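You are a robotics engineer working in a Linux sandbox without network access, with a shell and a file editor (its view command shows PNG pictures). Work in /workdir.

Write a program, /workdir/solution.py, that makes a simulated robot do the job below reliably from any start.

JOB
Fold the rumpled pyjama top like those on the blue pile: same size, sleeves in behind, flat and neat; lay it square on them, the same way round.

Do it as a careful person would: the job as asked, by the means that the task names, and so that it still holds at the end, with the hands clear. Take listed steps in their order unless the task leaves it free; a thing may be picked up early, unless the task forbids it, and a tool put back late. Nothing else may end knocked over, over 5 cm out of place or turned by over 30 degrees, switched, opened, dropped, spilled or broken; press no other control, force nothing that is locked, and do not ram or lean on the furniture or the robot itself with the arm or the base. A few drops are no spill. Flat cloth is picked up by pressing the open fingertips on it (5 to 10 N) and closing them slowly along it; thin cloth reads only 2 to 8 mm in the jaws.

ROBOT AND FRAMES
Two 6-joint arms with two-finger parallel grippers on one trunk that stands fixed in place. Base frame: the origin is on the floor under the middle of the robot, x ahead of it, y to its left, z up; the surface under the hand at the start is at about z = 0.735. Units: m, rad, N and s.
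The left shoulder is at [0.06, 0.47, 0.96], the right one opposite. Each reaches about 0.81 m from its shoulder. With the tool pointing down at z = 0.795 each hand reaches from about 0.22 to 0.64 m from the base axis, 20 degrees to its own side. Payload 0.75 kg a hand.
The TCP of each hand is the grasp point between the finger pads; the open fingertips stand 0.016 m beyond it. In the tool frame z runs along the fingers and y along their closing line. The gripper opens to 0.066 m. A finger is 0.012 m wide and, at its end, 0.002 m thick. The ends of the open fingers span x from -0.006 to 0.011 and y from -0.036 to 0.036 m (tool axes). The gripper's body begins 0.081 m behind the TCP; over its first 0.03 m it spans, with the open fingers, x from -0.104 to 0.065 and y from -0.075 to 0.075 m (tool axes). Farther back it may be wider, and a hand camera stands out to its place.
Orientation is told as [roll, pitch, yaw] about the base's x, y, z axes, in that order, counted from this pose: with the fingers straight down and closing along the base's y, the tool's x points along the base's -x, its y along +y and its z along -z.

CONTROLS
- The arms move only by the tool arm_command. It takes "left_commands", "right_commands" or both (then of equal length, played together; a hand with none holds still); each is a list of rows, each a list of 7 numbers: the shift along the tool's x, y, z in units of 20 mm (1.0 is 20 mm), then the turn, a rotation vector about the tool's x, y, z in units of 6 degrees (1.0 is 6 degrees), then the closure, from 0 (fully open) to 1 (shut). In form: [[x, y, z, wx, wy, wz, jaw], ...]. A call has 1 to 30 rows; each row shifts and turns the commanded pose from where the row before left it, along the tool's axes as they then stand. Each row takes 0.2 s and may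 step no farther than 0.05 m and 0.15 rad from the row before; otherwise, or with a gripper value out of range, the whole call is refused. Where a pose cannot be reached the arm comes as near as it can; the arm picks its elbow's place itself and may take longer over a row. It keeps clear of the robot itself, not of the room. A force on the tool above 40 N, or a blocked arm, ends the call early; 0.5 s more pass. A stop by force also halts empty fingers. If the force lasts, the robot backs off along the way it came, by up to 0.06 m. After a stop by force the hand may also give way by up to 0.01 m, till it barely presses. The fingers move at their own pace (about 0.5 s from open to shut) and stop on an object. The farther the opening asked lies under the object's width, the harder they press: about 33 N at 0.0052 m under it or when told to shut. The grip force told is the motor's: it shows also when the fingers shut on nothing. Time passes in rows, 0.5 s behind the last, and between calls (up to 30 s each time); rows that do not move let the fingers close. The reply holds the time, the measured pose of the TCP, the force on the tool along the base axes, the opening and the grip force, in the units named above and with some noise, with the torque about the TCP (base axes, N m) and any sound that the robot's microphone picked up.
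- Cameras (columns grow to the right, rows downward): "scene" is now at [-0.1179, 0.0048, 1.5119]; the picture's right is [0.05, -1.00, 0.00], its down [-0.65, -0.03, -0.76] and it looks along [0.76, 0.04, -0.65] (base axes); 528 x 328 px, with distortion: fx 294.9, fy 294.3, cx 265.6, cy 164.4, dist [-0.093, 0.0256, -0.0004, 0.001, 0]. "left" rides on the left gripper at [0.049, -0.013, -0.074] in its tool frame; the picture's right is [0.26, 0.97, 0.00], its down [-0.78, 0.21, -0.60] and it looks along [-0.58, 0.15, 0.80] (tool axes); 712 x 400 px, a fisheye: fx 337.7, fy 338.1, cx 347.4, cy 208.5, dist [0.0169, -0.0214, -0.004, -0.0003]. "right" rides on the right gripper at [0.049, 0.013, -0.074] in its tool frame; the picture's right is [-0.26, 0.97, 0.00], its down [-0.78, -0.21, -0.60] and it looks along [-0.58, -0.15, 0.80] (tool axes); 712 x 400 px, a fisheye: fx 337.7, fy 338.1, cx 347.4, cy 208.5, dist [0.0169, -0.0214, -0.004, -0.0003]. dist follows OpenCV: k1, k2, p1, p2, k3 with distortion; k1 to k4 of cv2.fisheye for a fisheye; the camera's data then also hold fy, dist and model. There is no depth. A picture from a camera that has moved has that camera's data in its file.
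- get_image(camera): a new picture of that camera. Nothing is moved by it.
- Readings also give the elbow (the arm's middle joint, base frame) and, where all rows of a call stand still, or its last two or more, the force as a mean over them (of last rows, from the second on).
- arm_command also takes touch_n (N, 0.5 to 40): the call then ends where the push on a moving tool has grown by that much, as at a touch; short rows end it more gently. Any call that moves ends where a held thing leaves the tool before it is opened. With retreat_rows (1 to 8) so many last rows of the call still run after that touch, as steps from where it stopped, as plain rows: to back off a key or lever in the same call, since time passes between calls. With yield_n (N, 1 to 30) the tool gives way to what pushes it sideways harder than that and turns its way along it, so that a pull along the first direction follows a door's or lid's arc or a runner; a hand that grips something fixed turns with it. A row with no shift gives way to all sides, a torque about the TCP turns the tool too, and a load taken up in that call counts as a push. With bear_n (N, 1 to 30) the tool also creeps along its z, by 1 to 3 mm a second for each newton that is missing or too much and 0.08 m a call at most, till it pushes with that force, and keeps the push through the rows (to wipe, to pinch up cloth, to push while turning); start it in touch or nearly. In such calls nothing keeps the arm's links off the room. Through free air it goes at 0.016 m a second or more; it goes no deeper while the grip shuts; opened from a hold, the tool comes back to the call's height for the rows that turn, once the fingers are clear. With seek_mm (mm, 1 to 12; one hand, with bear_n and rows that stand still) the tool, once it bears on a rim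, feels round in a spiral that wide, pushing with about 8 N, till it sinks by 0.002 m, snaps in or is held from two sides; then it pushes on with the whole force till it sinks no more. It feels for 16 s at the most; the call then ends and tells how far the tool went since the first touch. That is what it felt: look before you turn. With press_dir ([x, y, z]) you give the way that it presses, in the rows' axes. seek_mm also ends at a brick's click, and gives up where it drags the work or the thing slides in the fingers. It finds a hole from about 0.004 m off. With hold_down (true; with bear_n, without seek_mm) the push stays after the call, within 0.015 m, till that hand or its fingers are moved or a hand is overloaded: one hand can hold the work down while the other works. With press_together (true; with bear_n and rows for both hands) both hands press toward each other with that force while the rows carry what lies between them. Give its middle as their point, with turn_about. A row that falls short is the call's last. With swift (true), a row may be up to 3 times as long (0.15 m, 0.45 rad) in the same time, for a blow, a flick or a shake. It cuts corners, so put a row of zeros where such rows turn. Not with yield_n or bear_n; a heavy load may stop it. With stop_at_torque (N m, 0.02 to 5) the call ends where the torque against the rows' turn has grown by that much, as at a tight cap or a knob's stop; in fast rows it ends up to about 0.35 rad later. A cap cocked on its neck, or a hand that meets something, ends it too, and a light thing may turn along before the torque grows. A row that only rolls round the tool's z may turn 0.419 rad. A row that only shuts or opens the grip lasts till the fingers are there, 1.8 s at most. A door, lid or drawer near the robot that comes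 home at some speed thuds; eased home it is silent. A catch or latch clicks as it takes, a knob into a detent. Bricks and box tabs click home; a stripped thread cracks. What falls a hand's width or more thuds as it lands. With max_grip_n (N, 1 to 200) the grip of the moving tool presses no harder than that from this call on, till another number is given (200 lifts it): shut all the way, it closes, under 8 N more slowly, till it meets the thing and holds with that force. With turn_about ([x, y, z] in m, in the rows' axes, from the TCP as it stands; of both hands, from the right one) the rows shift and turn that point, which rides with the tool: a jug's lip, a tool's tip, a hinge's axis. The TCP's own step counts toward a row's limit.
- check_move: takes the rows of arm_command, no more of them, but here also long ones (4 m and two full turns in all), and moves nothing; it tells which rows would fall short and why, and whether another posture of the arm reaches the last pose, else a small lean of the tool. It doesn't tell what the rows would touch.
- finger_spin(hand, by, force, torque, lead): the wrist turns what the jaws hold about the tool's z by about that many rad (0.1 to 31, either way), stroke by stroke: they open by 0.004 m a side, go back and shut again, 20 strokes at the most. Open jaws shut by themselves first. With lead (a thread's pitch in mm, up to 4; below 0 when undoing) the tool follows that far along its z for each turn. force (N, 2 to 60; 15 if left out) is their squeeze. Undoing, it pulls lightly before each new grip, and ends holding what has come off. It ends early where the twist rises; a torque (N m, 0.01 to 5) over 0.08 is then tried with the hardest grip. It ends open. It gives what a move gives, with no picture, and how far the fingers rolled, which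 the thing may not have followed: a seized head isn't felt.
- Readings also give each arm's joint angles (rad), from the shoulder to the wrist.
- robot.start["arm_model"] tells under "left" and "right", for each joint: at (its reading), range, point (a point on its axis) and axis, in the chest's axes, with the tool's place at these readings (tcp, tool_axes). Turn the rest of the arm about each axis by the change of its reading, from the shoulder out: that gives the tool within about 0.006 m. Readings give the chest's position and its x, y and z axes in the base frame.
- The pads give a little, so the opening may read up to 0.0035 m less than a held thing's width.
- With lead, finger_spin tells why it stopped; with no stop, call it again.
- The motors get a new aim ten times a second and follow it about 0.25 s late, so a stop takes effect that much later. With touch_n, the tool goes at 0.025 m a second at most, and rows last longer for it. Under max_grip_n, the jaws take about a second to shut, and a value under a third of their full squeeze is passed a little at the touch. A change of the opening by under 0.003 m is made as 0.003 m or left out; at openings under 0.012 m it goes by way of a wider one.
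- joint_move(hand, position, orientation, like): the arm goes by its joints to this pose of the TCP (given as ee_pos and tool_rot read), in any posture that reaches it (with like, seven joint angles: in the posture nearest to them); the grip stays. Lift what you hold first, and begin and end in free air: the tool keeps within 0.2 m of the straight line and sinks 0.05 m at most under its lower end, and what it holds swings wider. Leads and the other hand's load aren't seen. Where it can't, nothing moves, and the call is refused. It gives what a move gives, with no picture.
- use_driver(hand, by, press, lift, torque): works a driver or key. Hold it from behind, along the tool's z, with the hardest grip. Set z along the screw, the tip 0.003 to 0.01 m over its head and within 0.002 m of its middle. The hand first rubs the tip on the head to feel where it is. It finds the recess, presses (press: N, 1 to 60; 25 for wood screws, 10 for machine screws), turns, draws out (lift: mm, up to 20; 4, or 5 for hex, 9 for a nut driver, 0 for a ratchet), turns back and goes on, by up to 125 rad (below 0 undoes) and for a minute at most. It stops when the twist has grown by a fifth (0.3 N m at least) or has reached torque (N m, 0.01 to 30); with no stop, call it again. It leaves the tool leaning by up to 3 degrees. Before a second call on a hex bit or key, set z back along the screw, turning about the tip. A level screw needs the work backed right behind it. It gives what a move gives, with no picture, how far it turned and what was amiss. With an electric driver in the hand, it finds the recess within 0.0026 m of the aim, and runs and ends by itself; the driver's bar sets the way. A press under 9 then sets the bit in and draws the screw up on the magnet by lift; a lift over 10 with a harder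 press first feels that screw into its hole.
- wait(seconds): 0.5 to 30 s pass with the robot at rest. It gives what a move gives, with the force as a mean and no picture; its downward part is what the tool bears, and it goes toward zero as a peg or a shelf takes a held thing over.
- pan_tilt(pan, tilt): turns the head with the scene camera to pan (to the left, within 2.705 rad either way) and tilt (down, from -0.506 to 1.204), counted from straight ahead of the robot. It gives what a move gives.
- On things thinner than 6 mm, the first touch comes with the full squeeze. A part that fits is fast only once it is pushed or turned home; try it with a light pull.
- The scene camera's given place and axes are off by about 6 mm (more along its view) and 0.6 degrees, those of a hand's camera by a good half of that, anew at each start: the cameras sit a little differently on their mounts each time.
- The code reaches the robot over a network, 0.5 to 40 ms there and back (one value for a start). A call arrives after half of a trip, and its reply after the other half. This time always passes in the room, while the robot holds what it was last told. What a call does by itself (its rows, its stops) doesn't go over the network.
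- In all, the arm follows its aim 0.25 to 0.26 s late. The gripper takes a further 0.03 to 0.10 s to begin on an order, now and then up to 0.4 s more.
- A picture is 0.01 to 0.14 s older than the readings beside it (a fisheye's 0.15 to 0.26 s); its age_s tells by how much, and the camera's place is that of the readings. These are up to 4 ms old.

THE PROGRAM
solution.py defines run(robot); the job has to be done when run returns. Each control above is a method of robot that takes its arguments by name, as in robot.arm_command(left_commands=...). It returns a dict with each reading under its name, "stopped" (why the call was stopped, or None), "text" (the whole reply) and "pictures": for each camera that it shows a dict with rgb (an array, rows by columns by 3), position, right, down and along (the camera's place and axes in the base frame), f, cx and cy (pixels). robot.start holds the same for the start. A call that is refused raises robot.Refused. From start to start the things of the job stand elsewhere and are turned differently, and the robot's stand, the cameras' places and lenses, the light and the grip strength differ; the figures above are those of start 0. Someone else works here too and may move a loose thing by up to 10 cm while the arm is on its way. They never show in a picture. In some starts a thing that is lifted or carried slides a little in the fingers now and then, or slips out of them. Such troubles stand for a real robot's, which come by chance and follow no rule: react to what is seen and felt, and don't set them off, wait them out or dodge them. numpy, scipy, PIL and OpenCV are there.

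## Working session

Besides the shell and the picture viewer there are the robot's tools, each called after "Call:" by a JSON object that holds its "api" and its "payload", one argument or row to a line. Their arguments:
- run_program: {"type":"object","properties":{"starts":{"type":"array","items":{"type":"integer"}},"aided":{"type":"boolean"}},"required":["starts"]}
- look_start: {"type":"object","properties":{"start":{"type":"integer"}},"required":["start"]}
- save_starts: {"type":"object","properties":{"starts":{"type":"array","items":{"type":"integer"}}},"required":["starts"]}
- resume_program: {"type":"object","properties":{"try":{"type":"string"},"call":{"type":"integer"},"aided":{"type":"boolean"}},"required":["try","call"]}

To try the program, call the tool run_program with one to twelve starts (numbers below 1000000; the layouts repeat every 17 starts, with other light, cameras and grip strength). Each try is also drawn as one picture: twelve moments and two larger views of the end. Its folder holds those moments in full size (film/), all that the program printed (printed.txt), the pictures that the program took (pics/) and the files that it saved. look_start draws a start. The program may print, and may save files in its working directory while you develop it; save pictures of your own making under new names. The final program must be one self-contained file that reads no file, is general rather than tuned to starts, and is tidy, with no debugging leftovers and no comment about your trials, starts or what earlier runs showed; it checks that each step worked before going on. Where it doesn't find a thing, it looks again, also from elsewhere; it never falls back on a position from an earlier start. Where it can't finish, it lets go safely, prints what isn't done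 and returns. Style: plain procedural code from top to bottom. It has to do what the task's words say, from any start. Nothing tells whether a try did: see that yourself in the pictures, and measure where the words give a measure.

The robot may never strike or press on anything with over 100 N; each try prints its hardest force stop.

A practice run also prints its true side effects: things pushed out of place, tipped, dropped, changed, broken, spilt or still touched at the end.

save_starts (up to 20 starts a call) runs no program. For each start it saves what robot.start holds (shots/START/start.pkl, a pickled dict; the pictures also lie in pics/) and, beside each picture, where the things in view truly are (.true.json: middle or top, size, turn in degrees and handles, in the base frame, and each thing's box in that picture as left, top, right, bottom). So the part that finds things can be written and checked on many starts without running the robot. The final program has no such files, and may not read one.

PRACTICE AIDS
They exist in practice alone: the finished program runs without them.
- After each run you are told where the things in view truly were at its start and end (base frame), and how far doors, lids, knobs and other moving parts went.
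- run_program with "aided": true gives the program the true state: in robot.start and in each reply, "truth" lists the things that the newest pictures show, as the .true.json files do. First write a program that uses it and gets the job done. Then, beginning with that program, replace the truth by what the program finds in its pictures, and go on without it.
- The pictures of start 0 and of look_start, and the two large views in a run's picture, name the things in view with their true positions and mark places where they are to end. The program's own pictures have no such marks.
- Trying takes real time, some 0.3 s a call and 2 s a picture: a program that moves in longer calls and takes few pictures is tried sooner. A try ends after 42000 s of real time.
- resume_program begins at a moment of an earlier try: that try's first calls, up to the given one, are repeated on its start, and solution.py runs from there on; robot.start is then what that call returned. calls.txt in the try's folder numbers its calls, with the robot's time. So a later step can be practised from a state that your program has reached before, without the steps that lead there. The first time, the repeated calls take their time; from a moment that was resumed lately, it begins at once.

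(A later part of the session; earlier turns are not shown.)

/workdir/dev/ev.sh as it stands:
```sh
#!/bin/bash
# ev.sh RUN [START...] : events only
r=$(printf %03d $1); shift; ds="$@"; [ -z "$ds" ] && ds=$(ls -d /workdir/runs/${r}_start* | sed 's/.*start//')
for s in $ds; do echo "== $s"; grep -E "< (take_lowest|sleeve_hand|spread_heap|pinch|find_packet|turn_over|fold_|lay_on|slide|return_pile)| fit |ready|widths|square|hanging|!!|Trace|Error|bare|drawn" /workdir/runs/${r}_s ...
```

Call:
{"api": "run_program", "payload": {
  "starts": [0,2,5,7,8,13],
  "aided": true
}}

```text
start 0: the program ran to its end; ended at 283 s after 174 calls; force stops 0; side effects: none; picture: runs/032_start0/film.png
truly, at the start (base frame, m): rumpled pyjama top middle [0.494, 0.036, 0.757], its own corners (two of the hem, then the upper outer ends) [[0.439, 0.031, 0.738], [0.5, 0.04, 0.737], [0.504, -0.034, 0.736], [0.492, 0.159, 0.737]], the middle of its top edge [0.549, 0.053, 0.737], 22% lying open; folded pyjama top middle [0.391, 0.321, 0.766], turned -93.0 degrees; folded pyjama top middle [0.401, 0.321, 0.745], turned -95.0 degrees; slatted drainer middle [0.32, -0.355, 0.744], turned 0.0 degrees
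truly, at the end (base frame, m): rumpled pyjama top middle [0.359, 0.286, 0.794], its own corners (two of the hem, then the upper outer ends) [[0.368, 0.193, 0.737], [0.457, 0.203, 0.795], [0.369, 0.323, 0.791], [0.331, 0.284, 0.802]], the middle of its top edge [0.458, 0.307, 0.778], 25% lying open; pink soap middle [0.32, -0.47, 0.747], turned 0.0 degrees; soap dish middle [0.32, -0.595, 0.75], turned 0.0 degrees; slatted drainer middle [0.32, -0.355, 0.744], turned 0.0 degrees; soap lid middle [0.32, -0.72, 0.759], turned 0.0 degrees; folded pyjama top middle [0.418, 0.3, 0.766], turned -103.0 degrees; folded pyjama top middle [0.428, 0.299, 0.745], turned -106.0 degrees
Not done: the top does not lie neatly folded on the pile.
Not done: the pile is not seen back in its place.

start 2: the program ran to its end; ended at 142 s after 94 calls; force stops 0; side effects: none; picture: runs/032_start2/film.png
truly, at the start (base frame, m): rumpled pyjama top middle [0.485, 0.059, 0.757], its own corners (two of the hem, then the upper outer ends) [[0.438, 0.03, 0.738], [0.488, 0.065, 0.737], [0.525, 0.002, 0.736], [0.427, 0.168, 0.737]], the middle of its top edge [0.526, 0.1, 0.737], 22% lying open; slatted drainer middle [0.32, -0.355, 0.744], turned 0.0 degrees; folded pyjama top middle [0.451, 0.435, 0.766], turned -120.0 degrees; pink soap middle [0.32, -0.47, 0.747], turned 0.0 degrees; folded pyjama top middle [0.459, 0.438, 0.745], turned -123.0 degrees
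truly, at the end (base frame, m): rumpled pyjama top middle [0.415, -0.072, 0.744], its own corners (two of the hem, then the upper outer ends) [[0.524, 0.165, 0.741], [0.539, -0.114, 0.74], [0.231, -0.275, 0.748], [0.552, 0.006, 0.736]], the middle of its top edge [0.416, -0.205, 0.737], 47% lying open; pink soap middle [0.32, -0.47, 0.747], turned 0.0 degrees; soap dish middle [0.32, -0.595, 0.75], turned 0.0 degrees; slatted drainer middle [0.32, -0.355, 0.744], turned 0.0 degrees; folded pyjama top middle [0.451, 0.435, 0.766], turned -120.0 degrees; soap lid middle [0.32, -0.72, 0.759], turned 0.0 degrees; folded pyjama top middle [0.459, 0.438, 0.745], turned -123.0 degrees
Not done: the top does not lie neatly folded on the pile.

start 5: the program ran to its end; ended at 135 s after 98 calls; force stops 0; side effects: none; picture: runs/032_start5/film.png
truly, at the start (base frame, m): rumpled pyjama top middle [0.477, 0.055, 0.757], its own corners (two of the hem, then the upper outer ends) [[0.44, 0.014, 0.738], [0.478, 0.062, 0.737], [0.531, 0.012, 0.736], [0.39, 0.143, 0.737]], the middle of its top edge [0.505, 0.106, 0.737], 22% lying open; folded pyjama top middle [0.475, 0.272, 0.766], turned -67.0 degrees; folded pyjama top middle [0.482, 0.28, 0.745], turned -70.0 degrees; slatted drainer middle [0.32, -0.355, 0.744], turned 0.0 degrees
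truly, at the end (base frame, m): rumpled pyjama top middle [0.431, -0.051, 0.771], its own corners (two of the hem, then the upper outer ends) [[0.42, -0.081, 0.744], [0.369, -0.021, 0.736], [0.428, -0.087, 0.736], [0.356, -0.027, 0.785]], the middle of its top edge [0.391, -0.062, 0.768], 17% lying open; pink soap middle [0.32, -0.47, 0.747], turned 0.0 degrees; soap dish middle [0.32, -0.595, 0.75], turned 0.0 degrees; slatted drainer middle [0.32, -0.355, 0.744], turned 0.0 degrees; soap lid middle [0.32, -0.72, 0.759], turned 0.0 degrees; folded pyjama top middle [0.475, 0.272, 0.766], turned -67.0 degrees; folded pyjama top middle [0.482, 0.28, 0.745], turned -70.0 degrees
Not done: the top does not lie neatly folded on the pile.

start 7: the program ran to its end; ended at 138 s after 120 calls; force stops 0; side effects: none; picture: runs/032_start7/film.png
truly, at the start (base frame, m): rumpled pyjama top middle [0.516, 0.121, 0.757], its own corners (two of the hem, then the upper outer ends) [[0.462, 0.107, 0.738], [0.521, 0.126, 0.737], [0.537, 0.054, 0.736], [0.494, 0.242, 0.737]], the middle of its top edge [0.567, 0.147, 0.737], 22% lying open; slatted drainer middle [0.37, -0.305, 0.744], turned 0.0 degrees; pink soap middle [0.37, -0.42, 0.747], turned 0.0 degrees
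truly, at the end (base frame, m): rumpled pyjama top middle [0.419, -0.046, 0.75], its own corners (two of the hem, then the upper outer ends) [[0.285, -0.197, 0.732], [0.483, -0.108, 0.74], [0.531, 0.191, 0.738], [0.273, -0.19, 0.755]], the middle of its top edge [0.491, -0.048, 0.749], 38% lying open; soap dish middle [0.37, -0.545, 0.75], turned 0.0 degrees; pink soap middle [0.37, -0.42, 0.747], turned 0.0 degrees; soap lid middle [0.37, -0.67, 0.759], turned 0.0 degrees; slatted drainer middle [0.37, -0.305, 0.744], turned 0.0 degrees; folded pyjama top middle [0.552, 0.409, 0.766], turned -83.0 degrees; folded pyjama top middle [0.564, 0.418, 0.745], turned -86.0 degrees
Not done: the top does not lie neatly folded on the pile.

start 8: the program ran to its end; ended at 299 s after 179 calls; force stops 0; side effects: none; picture: runs/032_start8/film.png
truly, at the start (base frame, m): rumpled pyjama top middle [0.477, 0.047, 0.757], its own corners (two of the hem, then the upper outer ends) [[0.439, 0.007, 0.738], [0.479, 0.054, 0.737], [0.531, 0.002, 0.736], [0.394, 0.138, 0.736]], the middle of its top edge [0.507, 0.097, 0.737], 22% lying open; slatted drainer middle [0.32, -0.355, 0.744], turned 0.0 degrees; folded pyjama top middle [0.456, 0.407, 0.766], turned -90.0 degrees; folded pyjama top middle [0.466, 0.41, 0.745], turned -92.0 degrees; pink soap middle [0.32, -0.47, 0.747], turned 0.0 degrees
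truly, at the end (base frame, m): rumpled pyjama top middle [0.445, 0.403, 0.788], its own corners (two of the hem, then the upper outer ends) [[0.549, 0.485, 0.784], [0.564, 0.35, 0.787], [0.423, 0.401, 0.782], [0.457, 0.366, 0.794]], the middle of its top edge [0.542, 0.411, 0.782], 29% lying open; pink soap middle [0.32, -0.47, 0.747], turned 0.0 degrees; soap dish middle [0.32, -0.595, 0.75], turned 0.0 degrees; slatted drainer middle [0.32, -0.355, 0.744], turned 0.0 degrees; folded pyjama top middle [0.459, 0.406, 0.766], turned -90.0 degrees; soap lid middle [0.32, -0.72, 0.759], turned 0.0 degrees; folded pyjama top middle [0.469, 0.409, 0.745], turned -92.0 degrees

start 13: the program ran to its end; ended at 231 s after 142 calls; force stops 0; side effects: none; picture: runs/032_start13/film.png
truly, at the start (base frame, m): rumpled pyjama top middle [0.511, -0.015, 0.757], its own corners (two of the hem, then the upper outer ends) [[0.463, -0.043, 0.738], [0.514, -0.009, 0.737], [0.55, -0.073, 0.736], [0.455, 0.095, 0.737]], the middle of its top edge [0.553, 0.025, 0.737], 22% lying open; slatted drainer middle [0.32, -0.355, 0.744], turned 0.0 degrees; folded pyjama top middle [0.583, 0.31, 0.766], turned -58.0 degrees; folded pyjama top middle [0.588, 0.315, 0.745], turned -60.0 degrees; pink soap middle [0.32, -0.47, 0.747], turned 0.0 degrees
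truly, at the end (base frame, m): rumpled pyjama top middle [0.576, 0.271, 0.791], its own corners (two of the hem, then the upper outer ends) [[0.624, 0.387, 0.796], [0.7, 0.296, 0.789], [0.568, 0.31, 0.79], [0.612, 0.256, 0.801]], the middle of its top edge [0.632, 0.22, 0.813], 30% lying open; pink soap middle [0.32, -0.47, 0.747], turned 0.0 degrees; soap dish middle [0.32, -0.595, 0.75], turned 0.0 degrees; slatted drainer middle [0.32, -0.355, 0.744], turned 0.0 degrees; soap lid middle [0.32, -0.72, 0.759], turned 0.0 degrees
Not done: the top does not lie neatly folded on the pile.
```

```bash
cd /workdir/dev && ./ev.sh 32 | cut -c1-260
```

```text
== 0
25 tl=0.253|40 tl=0.415|43 hanging 0.3160377358490566 [0.484 -0.156] 320.6977998321272|56 fit 0.51 [0.429 -0.265] -78 [1.011 1.004] hem-1:0.0 hem1:0.1 nec-1:0.9 sid-1:0.0 sid1:0.9 sle-1:0.3 sle1:0.9|56 ready F up F|68 pinch=F|68 turn_over=F|72 fit 0.56 [0.435 
== 13
24 tl=0.264|43 tl=0.422|46 hanging 0.32547169811320753 [0.461 -0.169] 316.92848662302754|58 fit 0.57 [0.484 -0.256] -70 [1.019 0.983] hem-1:0.0 hem1:0.3 nec-1:0.9 sid-1:0.0 sle-1:0.6 sle1:0.9|58 ready F up F|82 fit 0.66 [0.367 -0.296] -96 [1.014 1.01 ] nec-1:0
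== 2
29 tl=0.169|46 tl=0.378|61 tl=0.435|64 hanging 0.5188679245283019 [0.491 0.1 ] 42.82421026997128|78 spread_heap=F|109 tl=0.331|127 tl=0.414|129 hanging 0.419811320754717 [0.483 -0.142] 323.73833924626797|141 fit 0.29 [0.514 -0.137] -42 [0.988 1.016] hem-1:0.0 
== 5
29 tl=0.238|45 tl=0.414|55 spread_heap=F|83 tl=0.246|121 tl=None|130 spread_heap=F|134 return_pile=T|
== 7
25 tl=0.223|54 tl=0.431|57 hanging 0.3867924528301887 [0.073 -0.148] 216.08742077833105|72 tl=0.407|75 hanging 0.3113207547169811 [0.058 -0.161] 213.86683905974766|103 tl=0.441|106 hanging 0.4386792452830189 [0.203 -0.069] 183.8280053500435|122 tl=0.453|125 ha
== 8
29 tl=0.238|43 tl=0.450|46 hanging 0.30660377358490565 [0.464 -0.166] 313.94114692312127|58 fit 0.67 [0.475 -0.261] -68 [1.019 0.951] hem-1:0.0 hem1:0.3 sid-1:0.0|58 ready F up F|81 fit 0.77 [0.358 -0.277] -95 [1.016 0.99 ] sho-1:0.8 sid-1:0.9|81 ready T up T|
```

```bash
cd /workdir/dev && cat p1_core.py
```

```text
"""Spread a rumpled pyjama top, fold it like those on the pile and lay it on them."""
import cv2
import numpy as np
from scipy import ndimage, optimize
from scipy.spatial.transform import Rotation

HANDS = ("left", "right")
SIDE = {"left": 1.0, "right": -1.0}
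OTHER = {"left": "right", "right": "left"}
SHOULDER = {"left": np.array([0.06, 0.47, 0.96]), "right": np.array([0.06, -0.47, 0.96])}
TOOL_DOWN = np.diag([-1.0, 1.0, -1.0])
UP = np.array([0.0, 0.0, 1.0])
FINGERTIP = np.array([0.0025, 0.0, 0.016])      # between the ends of the fingers, in the tool's axes
TOOL_LENGTH = 0.2       # wrist to TCP
ARM_LENGTH = 0.606      # shoulder to wrist
WRIST_REACH = 0.588     # the same with the elbow still a little bent
TCP_REACH = 0.765
MOST_ROLL = 2.88        # of the last joint
CHEST_FRONT = 0.25      # the hands have to stay ahead of this
FULL_OPENING = 0.066
TABLE_Z = 0.735

CELL = 0.002            # the map of the table: rows run along x, columns along y
MAP_X = np.arange(0.16, 0.92, CELL)
MAP_Y = np.arange(-0.50, 0.66, CELL)
MAP_XY = np.stack(np.meshgrid(MAP_X, MAP_Y, indexing="ij"), axis=-1)

state = {}


# ---------------------------------------------------------------- geometry

def unit(v):
    return np.asarray(v, float) / (np.linalg.norm(v) + 1e-12)


def heading(v):
    return np.arctan2(v[1], v[0])


def direction(angle):
    return np.array([np.cos(angle), np.sin(angle)])


def wrap(angle):
    return (angle + np.pi) % (2 * np.pi) - np.pi


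def at(xy, z):
    return np.array([xy[0], xy[1], z])


def arm_heading(hand, point):
    return heading(np.asarray(point)[:2] - SHOULDER[hand][:2])


def tool_axes(hand, point, angles):
    """The tool's axes from its outward tilt, sideways lean and twist, all counted from the arm's own plane."""
    tilt, lean, twist = angles
    turn = Rotation.from_euler("z", arm_heading(hand, point)) * Rotation.from_euler("YXZ", [-tilt, lean, twist])
    return turn.as_matrix() @ TOOL_DOWN


def tool_angles(hand, point, axes):
    turn = Rotation.from_euler("z", -arm_heading(hand, point)) * Rotation.from_matrix(axes @ TOOL_DOWN)
    return turn.as_euler("YXZ") * [-1, 1, 1]


def posture(hand, point, tilt, lean):
    """Distance from the shoulder to the wrist, and how far the wrist bends down from the forearm."""
    offset = point - SHOULDER[hand]
    out = np.hypot(np.hypot(offset[0], offset[1]) - TOOL_LENGTH * np.sin(tilt) * np.cos(lean), TOOL_LENGTH * np.sin(lean))
    rise = offset[2] + TOOL_LENGTH * np.cos(tilt) * np.cos(lean)
    stretch = np.hypot(out, rise)
    forearm = np.arctan2(rise, out) - np.arccos(np.minimum(stretch / ARM_LENGTH, 1.0))
    return stretch, forearm + np.pi / 2 - tilt


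def within_reach(hand, point, angles):
    """The nearest pose in which the elbow and the wrist are not nearly straight and the wrist is not wound up."""
    offset = point - SHOULDER[hand]
    point = SHOULDER[hand] + offset * min(1.0, TCP_REACH / np.linalg.norm(offset))
    tilts = np.arange(-0.9, 2.3, 0.002)
    for lean in np.linspace(angles[1], 0.0, 41):
        stretch, bend = posture(hand, point, tilts, lean)
        fine = tilts[(stretch <= WRIST_REACH) & (np.hypot(bend, lean) >= 0.25) & (bend >= 0) & (bend <= 2.1)]
        if len(fine):
            break
    tilt = np.clip(angles[0], fine[0], fine[-1])
    bend = posture(hand, point, tilt, lean)[1]
    wound = np.arctan2(np.sin(lean) * np.cos(bend), np.sin(bend)) + lean / 2
    return point, np.array([tilt, lean, np.clip(angles[2], -MOST_ROLL - wound, MOST_ROLL - wound)])


def tilted(tilt):
    return np.array([tilt, 0.0, 0.0])


def leaning(hand, point, yaw, lean):
    """The angles of a tool that is turned by yaw and whose fingers then lean along a level vector, by its length."""
    turn = Rotation.from_rotvec([lean[1], -lean[0], 0.0]) * Rotation.from_euler("z", yaw)
    return tool_angles(hand, point, turn.as_matrix() @ TOOL_DOWN)


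# ---------------------------------------------------------------- motion

def measured(hand):
    reading = state["reading"]
    turn = Rotation.from_euler("xyz", reading[hand + "_tool_rot"]).as_matrix()
    return np.array(reading[hand + "_ee_pos"]), turn @ TOOL_DOWN


def aim_as_measured(hand):
    point, axes = measured(hand)
    state["aim"][hand] = (point, tool_angles(hand, point, axes))


def place(hand):
    return state["aim"][hand][0]


def angles_of(hand):
    return state["aim"][hand][1]


def holding(hand):
    return state["jaw"][hand] == 1.0 and state["reading"][hand + "_width"] > 0.0006


def closure(opening):
    return 1.0 - opening / FULL_OPENING


def arm_angles(hand, point, angles):
    """How steeply the upper arm rises, and how much more steeply the forearm does."""
    wrist = point - TOOL_LENGTH * tool_axes(hand, point, angles)[:, 2] - SHOULDER[hand]
    half_bend = np.arccos(min(np.linalg.norm(wrist) / ARM_LENGTH, 1.0))
    return np.array([np.arctan2(wrist[2], np.hypot(wrist[0], wrist[1])) + half_bend, -2 * half_bend])


def with_lead(hand, point, angles):
    """The pose to command for this one: the shoulder and the elbow sag, and lag by their friction the way they turn."""
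    axes, (upper, bend), ways = tool_axes(hand, point, angles), arm_angles(hand, point, angles), state["ways"][hand]
    ahead = at(direction(arm_heading(hand, point - TOOL_LENGTH * axes[:, 2])), 0.0)
    out = ARM_LENGTH / 2 * (np.cos(upper) + np.cos(upper + bend))
    elbow = SHOULDER[hand] + ARM_LENGTH / 2 * (np.cos(upper) * ahead + np.sin(upper) * UP)
    for joint, lead in ((elbow, 0.007 + 0.01 * ways[1]), (SHOULDER[hand], 0.058 * out - 0.007 + (0.012 + 0.022 * out) * ways[0])):
        turn = Rotation.from_rotvec(lead * np.cross(ahead, UP)).as_matrix()
        point, axes = joint + turn @ (point - joint), turn @ axes
    return point, axes


def rows_for(paths, pressing):
    """The rows that take the hands through their paths; a step that the lead makes too long is split."""
    rows = {hand: [] for hand in paths}
    for waypoints in zip(*paths.values()):
        steps = {}
        for hand, (point, angles, jaw) in zip(paths, waypoints):
            start, axes = with_lead(hand, *state["aim"][hand])
            if not pressing:
                turning = arm_angles(hand, point, angles) - arm_angles(hand, *state["aim"][hand])
                state["ways"][hand] = np.clip(state["ways"][hand] + turning / 0.003, -1, 1)
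            state["aim"][hand], state["jaw"][hand] = (point, angles), jaw
            end, end_axes = with_lead(hand, point, angles)
            steps[hand] = axes.T @ (end - start), Rotation.from_matrix(axes.T @ end_axes).as_rotvec()
        parts = 1 + int(max(max(np.linalg.norm(shift) / 0.0499, np.linalg.norm(turn) / 0.149) for shift, turn in steps.values()))
        for hand, (shift, turn) in steps.items():
            for part in range(parts):
                row = np.hstack([Rotation.from_rotvec(-turn * part / parts).apply(shift) / 0.02, turn / np.radians(6)]) / parts
                rows[hand].append(row.tolist() + [float(state["jaw"][hand])])
    return rows


def play(paths, **options):
    """Run through the (point, angles, closure) of the hands' paths, a row for each; True if all were run."""
    rows = rows_for(paths, "bear_n" in options)
    for first in range(0, max(map(len, rows.values())), 30):
        commands = {hand + "_commands": rows[hand][first:first + 30] for hand in paths}
        reply = state["reading"] = state["robot"].arm_command(**commands, **options)
        if reply["stopped"] or "out of reach" in reply["text"]:
            for hand in paths:
                aim_as_measured(hand)
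                state["ways"][hand] = np.full(2, -0.8)      # no lead: the commanded pose is now the measured one
            return False
    if "bear_n" in options:
        for hand in paths:
            state["aim"][hand] = (at(place(hand), measured(hand)[0][2]), angles_of(hand))
    return True


def follow(*legs, step=0.047, rest=0, **options):
    """Move through waypoints; each leg maps a hand to (point, angles) or (point, angles, closure)."""
    hands = [hand for hand in HANDS if any(hand in leg for leg in legs)]
    last = {hand: np.hstack([*state["aim"][hand], state["jaw"][hand]]) for hand in hands}
    paths = {hand: [] for hand in hands}
    for leg in legs:
        fine, effort = {}, np.zeros(60)
        for hand in hands:
            goal = last[hand].copy()
            if hand in leg:
                goal[:4 + len(leg[hand])] = np.hstack(leg[hand])
            fine[hand] = np.linspace(last[hand], goal, 61)
            for row in fine[hand][1:]:
                row[:3], row[3:6] = within_reach(hand, row[:3], row[3:6])
            turns = Rotation.from_matrix([tool_axes(hand, row[:3], row[3:6]) for row in fine[hand]])
            effort = np.max([effort, np.linalg.norm(np.diff(fine[hand][:, :3], axis=0), axis=1) / step,
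                             (turns[:-1].inv() * turns[1:]).magnitude() / 0.135], axis=0)
            last[hand] = fine[hand][-1]
        effort = np.append(0.0, np.cumsum(effort + 1e-6))
        for mark in np.linspace(0, effort[-1], int(np.ceil(effort[-1])) + 1)[1:]:
            for hand in hands:
                row = np.array([np.interp(mark, effort, column) for column in fine[hand].T])
                paths[hand].append((row[:3], row[3:6], float(np.clip(row[6], 0, 1))))
    return play({hand: path + path[-1:] * rest for hand, path in paths.items()}, **options)


def take_bearings(hands):
    """Count the next moves from where the hands have really come to rest."""
    for hand in hands:
        state["aim"][hand] = (measured(hand)[0], angles_of(hand))


def settle(hands):
    """Move on by what the hands still lack of their aims."""
    goals = {hand: state["aim"][hand] for hand in hands}
    take_bearings(hands)
    if max(np.linalg.norm(place(hand) - goals[hand][0]) for hand in hands) > 0.004:
        follow(goals)


def rise(hands, height):
    """Go up; a stop on the way is only the joints' friction, so go on after it."""
    goals = {hand: (place(hand) + height * UP, angles_of(hand)) for hand in hands}
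    if not follow(goals):
        follow(goals)


def set_jaws(hands, *closures, **options):
    """One row for each closure, with the hands standing still."""
    return play({hand: [(*state["aim"][hand], jaw) for jaw in closures] for hand in hands}, **options)


def parked(hand):
    return np.array([0.24, SIDE[hand] * 0.50, 1.03]), tilted(0.3), 0.0


def park():
    for _ in range(3):
        if all(np.linalg.norm(place(hand) - parked(hand)[0]) < 0.04 for hand in HANDS):
            return
        follow({hand: parked(hand) for hand in HANDS}, rest=1)
        for hand in HANDS:
            aim_as_measured(hand)


def turn_head(pan, tilt):
    if state.get("head") != (pan, tilt):
        state["reading"] = state["robot"].pan_tilt(pan=pan, tilt=tilt)
        state["head"] = (pan, tilt)


# ---------------------------------------------------------------- pictures

def picture(camera):
    pic = dict(state["robot"].get_image(camera=camera)["pictures"][camera])
    pic["camera"] = camera
    if camera == "scene":
        pic["given"] = dict(pic)
        pic = remounted(pic, state["mount"])
    return pic


def remounted(pic, error):
    """The picture with its camera turned and shifted on its mount."""
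    axes = camera_axes(pic["given"])
    right, down, along = Rotation.from_rotvec(error[:3]).as_matrix() @ axes
    return dict(pic, right=right, down=down, along=along, position=pic["given"]["position"] + error[3:] @ axes)


def add_sighting(pic, seen, found):
    """Correct the scene camera's mount with a point that it saw at one place and a hand found at another."""
    state["sightings"].append((pic, project(pic, seen), found))

    def misfit(error):
        pixels = [(project(remounted(view, error), point) - pixel) / 1.5 for view, pixel, point in state["sightings"]]
        return np.hstack([*pixels, error[:3] / 0.012, error[3:] / 0.007])
    state["mount"] = optimize.least_squares(misfit, state["mount"], loss="soft_l1", x_scale=0.01).x


def camera_axes(pic):
    return np.stack([pic["right"], pic["down"], pic["along"]])


def project(pic, points):
    """Pixels (column, row) of points in the base frame."""
    local = (np.asarray(points, float) - pic["position"]) @ camera_axes(pic).T
    x, y, z = local[..., 0], local[..., 1], local[..., 2]
    k = pic["dist"]
    if pic["model"] == "fisheye":
        radius = np.hypot(x, y) + 1e-9
        angle = np.minimum(np.arctan2(radius, z), 1.4)
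        scale = angle * (1 + k[0] * angle ** 2 + k[1] * angle ** 4 + k[2] * angle ** 6 + k[3] * angle ** 8) / radius
        u, v = x * scale, y * scale
    else:
        x, y = x / np.maximum(z, 1e-3), y / np.maximum(z, 1e-3)
        r2 = np.minimum(x * x + y * y, 2.0)
        scale = 1 + k[0] * r2 + k[1] * r2 ** 2 + k[4] * r2 ** 3
        u = x * scale + 2 * k[2] * x * y + k[3] * (r2 + 2 * x * x)
        v = y * scale + k[2] * (r2 + 2 * y * y) + 2 * k[3] * x * y
    return np.stack([pic["f"] * u + pic["cx"], pic["fy"] * v + pic["cy"]], axis=-1)


def rays(pic, pixels):
    """Unit directions in the base frame through pixels (column, row)."""
    lens = np.array([[pic["f"], 0, pic["cx"]], [0, pic["fy"], pic["cy"]], [0, 0, 1.0]])
    undistort = cv2.fisheye.undistortPoints if pic["model"] == "fisheye" else cv2.undistortPoints
    flat = undistort(np.asarray(pixels, float).reshape(-1, 1, 2), lens, np.asarray(pic["dist"], float))[:, 0]
    result = np.column_stack([flat, np.ones(len(flat))]) @ camera_axes(pic)
    return result / np.linalg.norm(result, axis=1, keepdims=True)


def sample(pic, image, points, outside=0.0):
    """The image's values at the pixels of an array of points."""
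    pixels = project(pic, points).astype(np.float32)
    shape = pixels.shape[:-1]
    pixels = pixels.reshape(shape[0], -1, 2)
    values = cv2.remap(image.astype(np.float32), pixels[..., 0], pixels[..., 1], cv2.INTER_LINEAR,
                       borderValue=outside)
    return values.reshape(shape + image.shape[2:])


def map_points(z):
    return np.dstack([MAP_XY, np.full(MAP_XY.shape[:2], z)])


def hues(pic):
    """Blue against red and against green, as logarithms, and the brightness."""
    rgb = cv2.GaussianBlur(pic["rgb"].astype(np.float32), (0, 0), 0.7 if pic["camera"] == "scene" else 1.3) + 4
    return np.log(rgb[..., 2] / rgb[..., 0]), np.log(rgb[..., 2] / rgb[..., 1]), rgb.mean(axis=2)


def learn_table_colour(pic):
    """Each camera has its own colour cast; the bare table serves as its grey card."""
    values = sample(pic, np.dstack(hues(pic)), map_points(TABLE_Z)[80:280:3, 130:500:3]).reshape(-1, 3)
    values = values[values[:, 2] > 0.6 * np.percentile(values[:, 2], 90)]
    warm = values[values[:, 0] < np.percentile(values[:, 0], 20) + 0.12]
    state["cast"][pic["camera"]] = np.median(warm[:, :2], axis=0)


def blueness(pic):
    """About 0 on the table, the wall and the mat, 0.5 on the cloth's outline and 1 on the cloth."""
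    red, green, _ = hues(pic)
    cast = state["cast"][pic["camera"]]
    return np.minimum((red - cast[0]) / 0.92, (green - cast[1] - 0.05) / 0.43)


def lit_pixels(pic):
    """All but the robot's own black parts and deep shade."""
    light = hues(pic)[2]
    return ndimage.binary_erosion(light > 0.28 * np.percentile(light, 90), iterations=1 if pic["camera"] == "scene" else 4)


def cloth_pixels(pic):
    blue = blueness(pic)
    sure = ndimage.binary_opening(blue > 0.68, np.ones((2, 2)))
    shaded = ndimage.binary_opening(blue > 0.46, np.ones((3, 3)))
    return ndimage.binary_dilation(sure, iterations=25, mask=shaded)


def largest(mask):
    labels, count = ndimage.label(mask)
    return labels == 1 + np.argmax(np.bincount(labels.ravel())[1:]) if count else mask
```

```bash
cd /workdir/dev && cat p2_table.py p2_zfit.py p3_air.py
```

```text
# ---------------------------------------------------------------- the table and the pile

PILE_SIZE = np.array([0.229, 0.189])    # along and across a folded top
PILE_TOP = TABLE_Z + 0.042
THICKNESS = 0.013                       # of the freshly folded top


def pile_top():
    return PILE_TOP + THICKNESS * state["stacked"]


def table_picture(pan=0.1):
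    turn_head(pan, 0.85)
    return picture("scene")


def cloth_map(pic, z):
    """Where the plane at height z looks blue, prints and creases included."""
    points = map_points(z)
    blue = sample(pic, blueness(pic), points)
    sure = ndimage.binary_opening(blue > 0.72, np.ones((3, 3))) & (MAP_XY[..., 0] > state.get("edge", 0.0) - 0.03)
    mask = ndimage.binary_dilation(sure, iterations=6, mask=blue > 0.52)
    holes, count = ndimage.label(ndimage.binary_fill_holes(mask) & ~mask)
    small = np.bincount(holes.ravel()) < 0.007 / CELL ** 2
    return mask | (small[holes] & (holes > 0)), blue


def print_map(mask, blue):
    """The pale print within the cloth."""
    return ndimage.binary_erosion(mask, iterations=5) & (blue < 0.62)


def find_front_edge(pic):
    red, _, light = (sample(pic, layer, map_points(TABLE_Z))[:, 140:330] for layer in hues(pic))
    bare = (np.abs(red - state["cast"]["scene"][0]) < 0.2) & (light > 0.5 * np.median(light))
    return MAP_X[np.argmax(bare.mean(axis=1) > 0.5)]


def box_coordinates(centre, angle, points=MAP_XY):
    offset = points - centre
    return offset @ direction(angle), offset @ direction(angle + np.pi / 2)


def beyond_folded_top(along, across):
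    return np.maximum(np.abs(along) - PILE_SIZE[0] / 2, np.abs(across) - PILE_SIZE[1] / 2)


def find_pile(pic, near=None):
    """Middle of the pile's top and the heading of its collar: a blue rectangle with the print on one half."""
    mask, blue = cloth_map(pic, pile_top())
    layers = [layer[::2, ::2].astype(np.float32) for layer in (mask, print_map(mask, blue))]
    grid = np.stack(np.meshgrid(*[np.arange(-45, 46) * 2 * CELL] * 2, indexing="ij"), axis=-1)
    best = (-np.inf,)
    angles, allowed = np.radians(np.arange(0, 360, 5)), 1.0
    if near:
        angles = near["angle"] + np.radians(np.arange(-30, 31, 1.5))
        allowed = np.linalg.norm(MAP_XY[::2, ::2] - near["centre"], axis=-1) < 0.12
    for angle in angles:
        along, across = box_coordinates(0.0, angle, grid)
        outside = beyond_folded_top(along, across)
        rim, band = (outside < 0) & (outside > -0.025), (outside > 0.008) & (outside < 0.03)
        spot = np.abs(along + 0.05) + np.abs(across) < 0.05
        kernels = rim / rim.sum() - band / band.sum(), spot / spot.sum()
        score = allowed * sum(cv2.filter2D(layer, -1, kernel.astype(np.float32), borderType=cv2.BORDER_CONSTANT)
                              for layer, kernel in zip(layers, kernels))
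        row, column = np.unravel_index(score.argmax(), score.shape)
        best = max(best, (score.max(), MAP_X[2 * row], MAP_Y[2 * column], wrap(angle)))
    return {"score": best[0], "centre": np.array(best[1:3]), "angle": best[3]}


def pile_shadow(pic, pile, z, margin):
    """The part of the plane at height z that the pile hides from the camera."""
    hidden = np.zeros(MAP_XY.shape[:2], bool)
    eye = pic["position"]
    for level in np.linspace(TABLE_Z, pile_top(), 4):
        seen = eye[:2] + (MAP_XY - eye[:2]) * (eye[2] - level) / (eye[2] - z)
        hidden |= beyond_folded_top(*box_coordinates(pile["centre"], pile["angle"], seen)) < margin
    return hidden


def find_right_limit(pic):
    """The left end of the small things that stand to the right: they differ sharply from their surroundings."""
    light = np.clip(sample(pic, hues(pic)[2], map_points(TABLE_Z)), 0, 255).astype(np.uint8)
    around = cv2.medianBlur(light, 21).astype(float)
    busy = ndimage.uniform_filter((np.abs(light - around) > 0.2 * around).astype(float), 7) > 0.3
    busy &= ~ndimage.binary_dilation(cloth_map(pic, TABLE_Z)[0], iterations=12)
    busy &= (np.abs(MAP_XY[..., 0] - state["edge"] - 0.22) < 0.2) & (MAP_XY[..., 1] < 0)
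    return max(MAP_XY[busy][:, 1], default=MAP_Y[0])


def locate_pile(pic):
    """Look for the pile near its last place, then anywhere; True if it was found."""
    for near in (state["pile"], None):
        pile = find_pile(pic, near)
        note('pile', pile)
        if pile["score"] > 0.8:
            state["pile"] = pile
            return True
    return False


def survey(thickness=0.004):
    """With the hands out of the way, look at the table: the picture, the outline of the loose top and its print."""
    park()
    z = TABLE_Z + 0.001 + thickness / 2
    for pan in (0.1, 0.4, -0.2):
        pic = table_picture(pan)
        first = remounted(state.setdefault("first_picture", pic), state["mount"])
        state["edge"] = max(find_front_edge(first), CHEST_FRONT)
        if not locate_pile(pic) and not state["pile"]:
            continue
        mask, blue = cloth_map(pic, TABLE_Z + thickness)
        mask &= cloth_map(pic, TABLE_Z + 0.002)[0]
        hidden = pile_shadow(pic, state["pile"], z, 0.012)
        mask = largest(ndimage.binary_opening(mask & ~hidden, np.ones((3, 3))))
        if state["stacked"] or mask.sum() * CELL ** 2 > 0.008:
            corners = PILE_SIZE / 2 * [[1, 1], [1, -1], [-1, 1], [-1, -1]] @ direction(np.pi / 2 - state["pile"]["angle"])
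            state["lane"] = (find_right_limit(first), state["pile"]["centre"][1] + corners.min())
            return {"pic": pic, "mask": mask, "print": print_map(mask, blue), "hidden": hidden, "z": z}
    return None


# ---------------------------------------------------------------- the shape of the top

LENGTH, BODY, FOLD_LINE = 0.42, 0.155, PILE_SIZE[1] / 2      # BODY and FOLD_LINE are counted from the middle
COLLAR_RIGHT = -np.pi / 2
NEAR, FAR = -1, 1       # the sides of a top whose collar points to the right
PRINT_SPOT = (0.0, -0.152)
# One half of the outline, as (to the left, toward the collar) from the nape, with the name of the stretch before it.
OPEN_SHAPE = [((0.0, 0.0), ""), ((0.03, 0.002), "neck"), ((0.05, 0.012), "neck"), ((0.065, 0.0), "neck"),
              ((0.145, -0.036), "shoulder"), ((0.245, -0.098), "sleeve"), ((0.193, -0.178), "sleeve"),
              ((BODY, -0.165), "sleeve"), ((BODY, -LENGTH), "side"), ((0.0, -LENGTH), "hem")]
STRIP_SHAPE = OPEN_SHAPE[:4] + [((FOLD_LINE, -0.014), "shoulder"), ((FOLD_LINE, -LENGTH), "side"), ((0.0, -LENGTH), "hem")]


def on_top(fit, points):
    """Table positions of points given as (to the left, toward the collar) from the nape."""
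    axes = np.stack([direction(fit["angle"] + np.pi / 2), direction(fit["angle"])])
    return fit["nape"] + (np.asarray(points) * fit["scale"]) @ axes


def in_top(fit, points):
    along, across = box_coordinates(fit["nape"], fit["angle"], points)
    return np.stack([across, along], axis=-1) / fit["scale"]


def lookup(layer, points):
    cells = (np.asarray(points) - MAP_XY[0, 0]) / CELL
    return ndimage.map_coordinates(np.asarray(layer, float), np.moveaxis(cells, -1, 0), order=1, mode="nearest")


def depth_in(mask):
    """The distance from the outline: above 0 inside, below 0 outside."""
    return CELL * ndimage.gaussian_filter(ndimage.distance_transform_edt(mask) - ndimage.distance_transform_edt(~mask), 1)


def half_shape(side, folded):
    return STRIP_SHAPE if side in folded else OPEN_SHAPE


def outline_samples(folded):
    """Points along the outline of a top with these sides folded in, their outward normals and their (name, side)."""
    points, normals, names = [], [], []
    for side in (1, -1):
        shape = half_shape(side, folded)
        for (start, _), (end, name) in zip(shape, shape[1:]):
            edge = np.subtract(end, start)
            count = int(np.ceil(np.linalg.norm(edge) / 0.008))
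            for share in (np.arange(count) + 0.5) / count:
                points.append((start + share * edge) * [side, 1])
                normals.append(unit([-edge[1], edge[0]]) * [side, 1])
                names.append((name, side))
    return np.array(points), np.array(normals), names


def rough_fits(mask, folded, angles):
    """The best place of the shape for each angle, as (score, angle, nape)."""
    polygon = [(side * a, b + 0.2) for side in (1, -1) for (a, b), _ in half_shape(side, folded)[::side]]
    image, step = mask[::2, ::2].astype(np.float32), 2 * CELL
    for angle in angles:
        corners = on_top({"nape": 0.0, "angle": angle, "scale": 1.0}, polygon) / step + 75
        inside = cv2.fillPoly(np.zeros((151, 151), np.uint8), [np.round(corners[:, ::-1]).astype(np.int32)], 1)
        depth = ndimage.distance_transform_edt(inside) - ndimage.distance_transform_edt(1 - inside)
        kernel = np.clip(depth / 2, -1, 1) * np.clip(2 - np.abs(depth) / 3, 0, 1) + 0.3 * inside
        score = cv2.filter2D(image, -1, kernel.astype(np.float32), borderType=cv2.BORDER_CONSTANT)
        row, column = np.unravel_index(score.argmax(), score.shape)
        yield score.max(), angle, MAP_XY[2 * row, 2 * column] + 0.2 * direction(angle)


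def fit_top(mask, folded=(), near_angle=None):
    """Where the top lies, and for each (name, side) how much of that stretch of its outline shows."""
    angles = np.radians(np.arange(0, 360, 5)) if near_angle is None else near_angle + np.radians(np.arange(-30, 31, 5))
    depth = depth_in(mask)
    points, normals, names = outline_samples(folded)

    def as_fit(values):
        return {"nape": values[:2], "angle": values[2], "scale": 1 + [0.02, 0.06] * np.tanh(values[3:])}

    def showing(values, tolerance):
        inner, rim, outer = (lookup(depth, on_top(as_fit(values), points + way * normals)) for way in (-0.008, 0, 0.008))
        return (np.abs(rim) < tolerance) & (inner - outer > 0.009)

    fits = []
    for _, angle, nape in sorted(rough_fits(mask, folded, angles), key=lambda fit: -fit[0])[:6]:
        values = np.array([*nape, angle, 0.0, 0.0])
        for tolerance in (0.02, 0.012, 0.008):
            rim = points[showing(values, tolerance)]
            values = optimize.least_squares(
                lambda v: np.hstack([lookup(depth, on_top(as_fit(v), rim)) / 0.004, 2 * v[3:]]),
                values, loss="soft_l1", x_scale=[0.01, 0.01, 0.05, 1, 1], max_nfev=15).x
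        shown = showing(values, np.array([0.022 if name == "side" else 0.013 for name, _ in names]))
        parts = {part: np.mean([seen for seen, name in zip(shown, names) if name == part]) for part in set(names)}
        fits.append(dict(as_fit(values), score=showing(values, 0.008).mean(), shows=parts))
    return max(fits, key=lambda fit: fit["score"])


def way_out(mask, inner, angle):
    """How far it is from a spot on the cloth to its outline, along a heading."""
    along, across = box_coordinates(inner, angle, MAP_XY[mask])
    return np.median([np.max(along[np.abs(across - way) < 0.003], initial=-0.1) for way in np.linspace(-0.012, 0.012, 5)])


def tip_of(mask, way, radius=0.035):
    """The cloth's farthest point in a direction, and the middle of the cloth around that point."""
    cloth = MAP_XY[mask]
    tip = cloth[np.argmax(cloth @ way)]
    return tip, cloth[np.linalg.norm(cloth - tip, axis=1) < radius].mean(axis=0)


def face_up(view, fit):
    near = np.linalg.norm(in_top(fit, MAP_XY[view["print"]]) - PRINT_SPOT, axis=1) < 0.05
    return near.sum() * CELL ** 2 > 0.0004


# ---------------------------------------------------------------- shaking out the heap

REACHING = tilted(1.25)


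def hang_pose(hand, z):
    return np.array([0.4, 0.05 if hand == "left" else -0.1, z]), tilted(1.4)


def ready_pose(hand, z):
    return np.array([0.38, SIDE[hand] * 0.16, z]), tilted(1.1), 0.0


def grab(hand, spot, z):
    """Shut the fingers on loose cloth with their tips at this height and lift it a little; True if they hold it."""
    point = at(spot, z + FINGERTIP[2])
    angles = within_reach(hand, point + 0.05 * UP, tilted(0.0))[1]
    follow({hand: (point + 0.13 * UP, angles)}, {hand: (point + 0.03 * UP, angles)}, {hand: (point, angles)})
    set_jaws([hand], 0.35, 0.7, 1.0)
    rise([hand], 0.15)
    if not holding(hand):
        set_jaws([hand], 0.0)
    return holding(hand)


def pick_heap():
    """Take a shallow hold in the middle of whatever lies there; the hand that has it, or None."""
    for height in (0.027, 0.01, 0.001):
        view = survey(0.006 + height)
        if view is None:
            continue
        depth = ndimage.distance_transform_edt(view["mask"])
        spot = MAP_XY[np.unravel_index(depth.argmax(), depth.shape)]
        hand = "left" if np.linalg.norm(spot - SHOULDER["left"][:2]) < 0.7 or spot[1] > 0 else "right"
        if grab(hand, spot, TABLE_Z + height):
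            follow({hand: hang_pose(hand, 1.4), OTHER[hand]: ready_pose(OTHER[hand], 1.12)})
            return hand
    return None


def before_pile(pic, points, margin):
    """Which points the camera sees with the pile behind them."""
    eye, pile = pic["position"], state["pile"]
    behind = eye[:2] + (points - eye)[..., :2] * (eye[2] - PILE_TOP) / np.maximum(eye[2] - points[..., 2:], 0.001)
    return beyond_folded_top(*box_coordinates(pile["centre"], pile["angle"], behind)) < margin


def lowest_in_scene(holder):
    """Roughly where the lower end of what hangs from the hand is; None if nothing shows."""
    turn_head(0.0, 0.52)
    pic = picture("scene")
    drop, aside = np.meshgrid(np.arange(0, 0.66, 0.002), np.arange(-0.14, 0.14, 0.002), indexing="ij")
    grid = measured(holder)[0] + np.dstack([np.zeros(drop.shape), aside, -drop])
    blue = ndimage.binary_closing(sample(pic, cloth_pixels(pic), grid) > 0.5, iterations=4)
    labels, _ = ndimage.label(blue & ~before_pile(pic, grid, 0.06))
    upper = labels[20:80]
    if not upper.any():
        return None
    cloth = labels == np.bincount(upper[upper > 0]).argmax()
    last = np.flatnonzero(cloth.any(axis=1))[-1]
    return at(grid[last - 3:last + 1][cloth[last - 3:last + 1]].mean(axis=0), grid[last, 0, 2])


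def lowest_from_hand(hand, tip, back, under, width, height):
    """Point the fingers at the tip, or so far under it; the camera's place, and the lowest cloth in a window there."""
    point = tip
    for _ in range(3):
        point = tip - under * UP - back * tool_axes(hand, *within_reach(hand, point, REACHING))[:, 2]
    follow({hand: (at(point, max(point[2], 0.86)), REACHING, 0.0)}, rest=1)
    pic = picture(hand)
    up, across = np.meshgrid(np.arange(-height, height, 0.001), np.arange(-width, width, 0.001), indexing="ij")
    grid = tip + up[..., None] * UP + across[..., None] * np.cross(UP, unit((tip - pic["position"]) * [1, 1, 0]))
    (red, green, _), cast = hues(pic), state["cast"][hand]
    blue = ndimage.binary_opening((red > cast[0] + 0.42) & (green > cast[1] + 0.1), np.ones((5, 5)))
    labels, _ = ndimage.label((sample(pic, blue, grid) > 0.5) & ~before_pile(pic, grid, 0.13))
    cloth = (np.bincount(labels.ravel()) > 60)[labels] & (labels > 0)
    if not cloth.any():
        return pic["position"], None
    first = np.argmax(cloth.any(axis=1))
    low = cloth & (up < up[first, 0] + 0.012)
    labels, _ = ndimage.label(low)
    end = grid[labels == labels[first].max()]
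    return pic["position"], at(end.mean(axis=0), grid[first, 0, 2])


def find_lowest(holder):
    """The lowest tip of what hangs from the holder, as the free hand sees it from above, from below and from close by."""
    hand, tip = OTHER[holder], lowest_in_scene(holder)
    if tip is None or not holding(holder):
        return None
    for _ in range(4):
        upper, seen = lowest_from_hand(hand, tip, 0.13, -0.005, 0.13, 0.1)
        level, tip = tip[2], tip + 0.1 * UP if seen is None else seen
        if abs(tip[2] - level) < 0.025:
            break
    else:
        return None
    lower, seen = lowest_from_hand(hand, tip, 0.1, 0.06, 0.035, 0.055)
    if seen is not None:
        share = np.linalg.lstsq(np.column_stack([tip - upper, lower - seen]), lower - upper, rcond=None)[0][0]
        tip = upper + np.clip(share, 0.6, 1.55) * (tip - upper)
    seen = lowest_from_hand(hand, tip, 0.05, 0.01, 0.025, 0.03)[1]
    return tip if seen is None else seen


def hands_apart():
    return np.linalg.norm(measured("left")[0] - measured("right")[0])


def take_lowest(holder):
    """With the free hand, take the lowest tip of what hangs from the holder; the length between them, or None."""
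    hand = OTHER[holder]
    for depth, beyond in ((0.024, -0.006), (0.03, -0.02), (0.036, 0.006)):
        state["reading"] = state["robot"].wait(seconds=1.0)
        tip = find_lowest(holder)
        if tip is None:
            return None
        grip = tip + depth * UP + beyond * measured(hand)[1][:, 2]
        take_bearings([hand])
        follow({hand: (grip - (depth + 0.016) * UP, REACHING)}, {hand: (grip, REACHING)}, step=0.03)
        settle([hand])
        set_jaws([hand], 1.0)
        if holding(hand):
            return hands_apart()
        follow({hand: (grip - 0.05 * UP, REACHING, 0.0)}, {hand: ready_pose(hand, grip[2] - 0.03)})
    return None


def abreast(x, y, z, gap, tilt):
    """Both hands side by side, gap apart."""
    return {hand: (np.array([x, y + SIDE[hand] * gap / 2, z]), tilted(tilt)) for hand in HANDS}


def hand_over(giver, length):
    """Let go with one hand, so that the cloth swings down clear of the other and then hangs from it."""
    taker = OTHER[giver]
    follow(abreast(0.43, 0.0, 1.3, 0.85 * length, 1.3))
    set_jaws([giver], 0.0)
    follow({giver: (place(giver) + [-0.04, SIDE[giver] * 0.08, 0.0], angles_of(giver))},
           {giver: ready_pose(giver, 1.08), taker: hang_pose(taker, 1.5)})
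    return taker


def sleeve_hand():
    """Which hand has a sleeve, if the top hangs flat between that sleeve and the opposite corner of the hem."""
    turn_head(0.0, 0.52)
    pic = picture("scene")
    held = {hand: measured(hand)[0] for hand in HANDS}
    middle = (held["left"] + held["right"]) / 2
    drop, y = MAP_XY[..., 0] - 0.3, MAP_XY[..., 1]
    plane = np.dstack([np.full(y.shape, middle[0] + 0.02), y, middle[2] - drop])
    mask = ndimage.binary_fill_holes(sample(pic, cloth_pixels(pic), plane) > 0.5)
    fit = fit_top(largest(mask & (drop < 0.38) & (y < held["left"][1]) & (y > held["right"][1])))
    note('hanging', fit['score'], fit['nape'], np.degrees(fit['angle']))
    hand = "left" if fit["nape"][1] > middle[1] else "right"
    return hand if fit["score"] > 0.22 and abs(wrap(fit["angle"] - SIDE[hand] * np.pi / 4)) < 0.45 else None


def let_go(back=0.0):
    """Open both hands, draw the fingers back along their length and rise."""
    set_jaws(HANDS, 0.5)
    if back:
        follow({hand: (place(hand) - back * measured(hand)[1][:, 2], angles_of(hand)) for hand in HANDS}, step=0.025)
    rise(HANDS, 0.09 - back)


def lay_diagonally(gap):
    """Draw the stretched top onto the table toward the robot, with the hem to the left and the sleeve to the right."""
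    right, left = state["lane"]
    sleeve = np.array([max(state["edge"] - 0.04, CHEST_FRONT), right + 0.01])
    slant = np.arcsin(np.clip((left - 0.02 - sleeve[1]) / gap, 0.7, 0.86))
    ends = {"left": sleeve + gap * direction(slant), "right": sleeve}
    follow(*[{hand: (at(end + way * direction(slant - np.pi / 2), TABLE_Z + height), tilted(tilt)) for hand, end in ends.items()}
             for way, height, tilt in ((0.32, 0.35, 1.1), (0.05, 0.075, 0.35), (0.0, 0.045, 0.0))])
    let_go()


def put_down():
    """Lower whatever the hands hold onto the free part of the table and let go."""
    holders = [hand for hand in HANDS if holding(hand)]
    if holders:
        poses = abreast(state["edge"] + 0.17, np.mean(state["lane"]), TABLE_Z + 0.1,
                        min(hands_apart(), 0.3) * (len(holders) - 1), 0.5)
        follow({hand: (at(pose[0], max(place(hand)[2], 1.1)), tilted(0.9)) if hand in holders else parked(hand)
                for hand, pose in poses.items()}, {hand: poses[hand] for hand in holders})
        set_jaws(holders, 0.0)
        rise(holders, 0.12)


def spread_heap():
    """Hang the top from its lowest tips in turn till it is held across its diagonal, and lay it down so."""
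    holder = pick_heap()
    for _ in range(5 if holder else 0):
        length = take_lowest(holder)
        if length is None:
            break
        if length > 0.38:
            follow(abreast(0.5, -0.04, 1.22, min(length + 0.06, 0.495), 1.2), rest=2)
            if not all(holding(hand) for hand in HANDS):
                break
            sleeve = sleeve_hand() if hands_apart() > 0.425 else None
            if sleeve == "right":
                lay_diagonally(hands_apart() + 0.012)
                return True
            if sleeve == "left":        # the wrong way round: leave the hem on top for the left hand to find
                hand_over("left", length)
                break
        holder = hand_over(holder, length)
    put_down()
    return False
```

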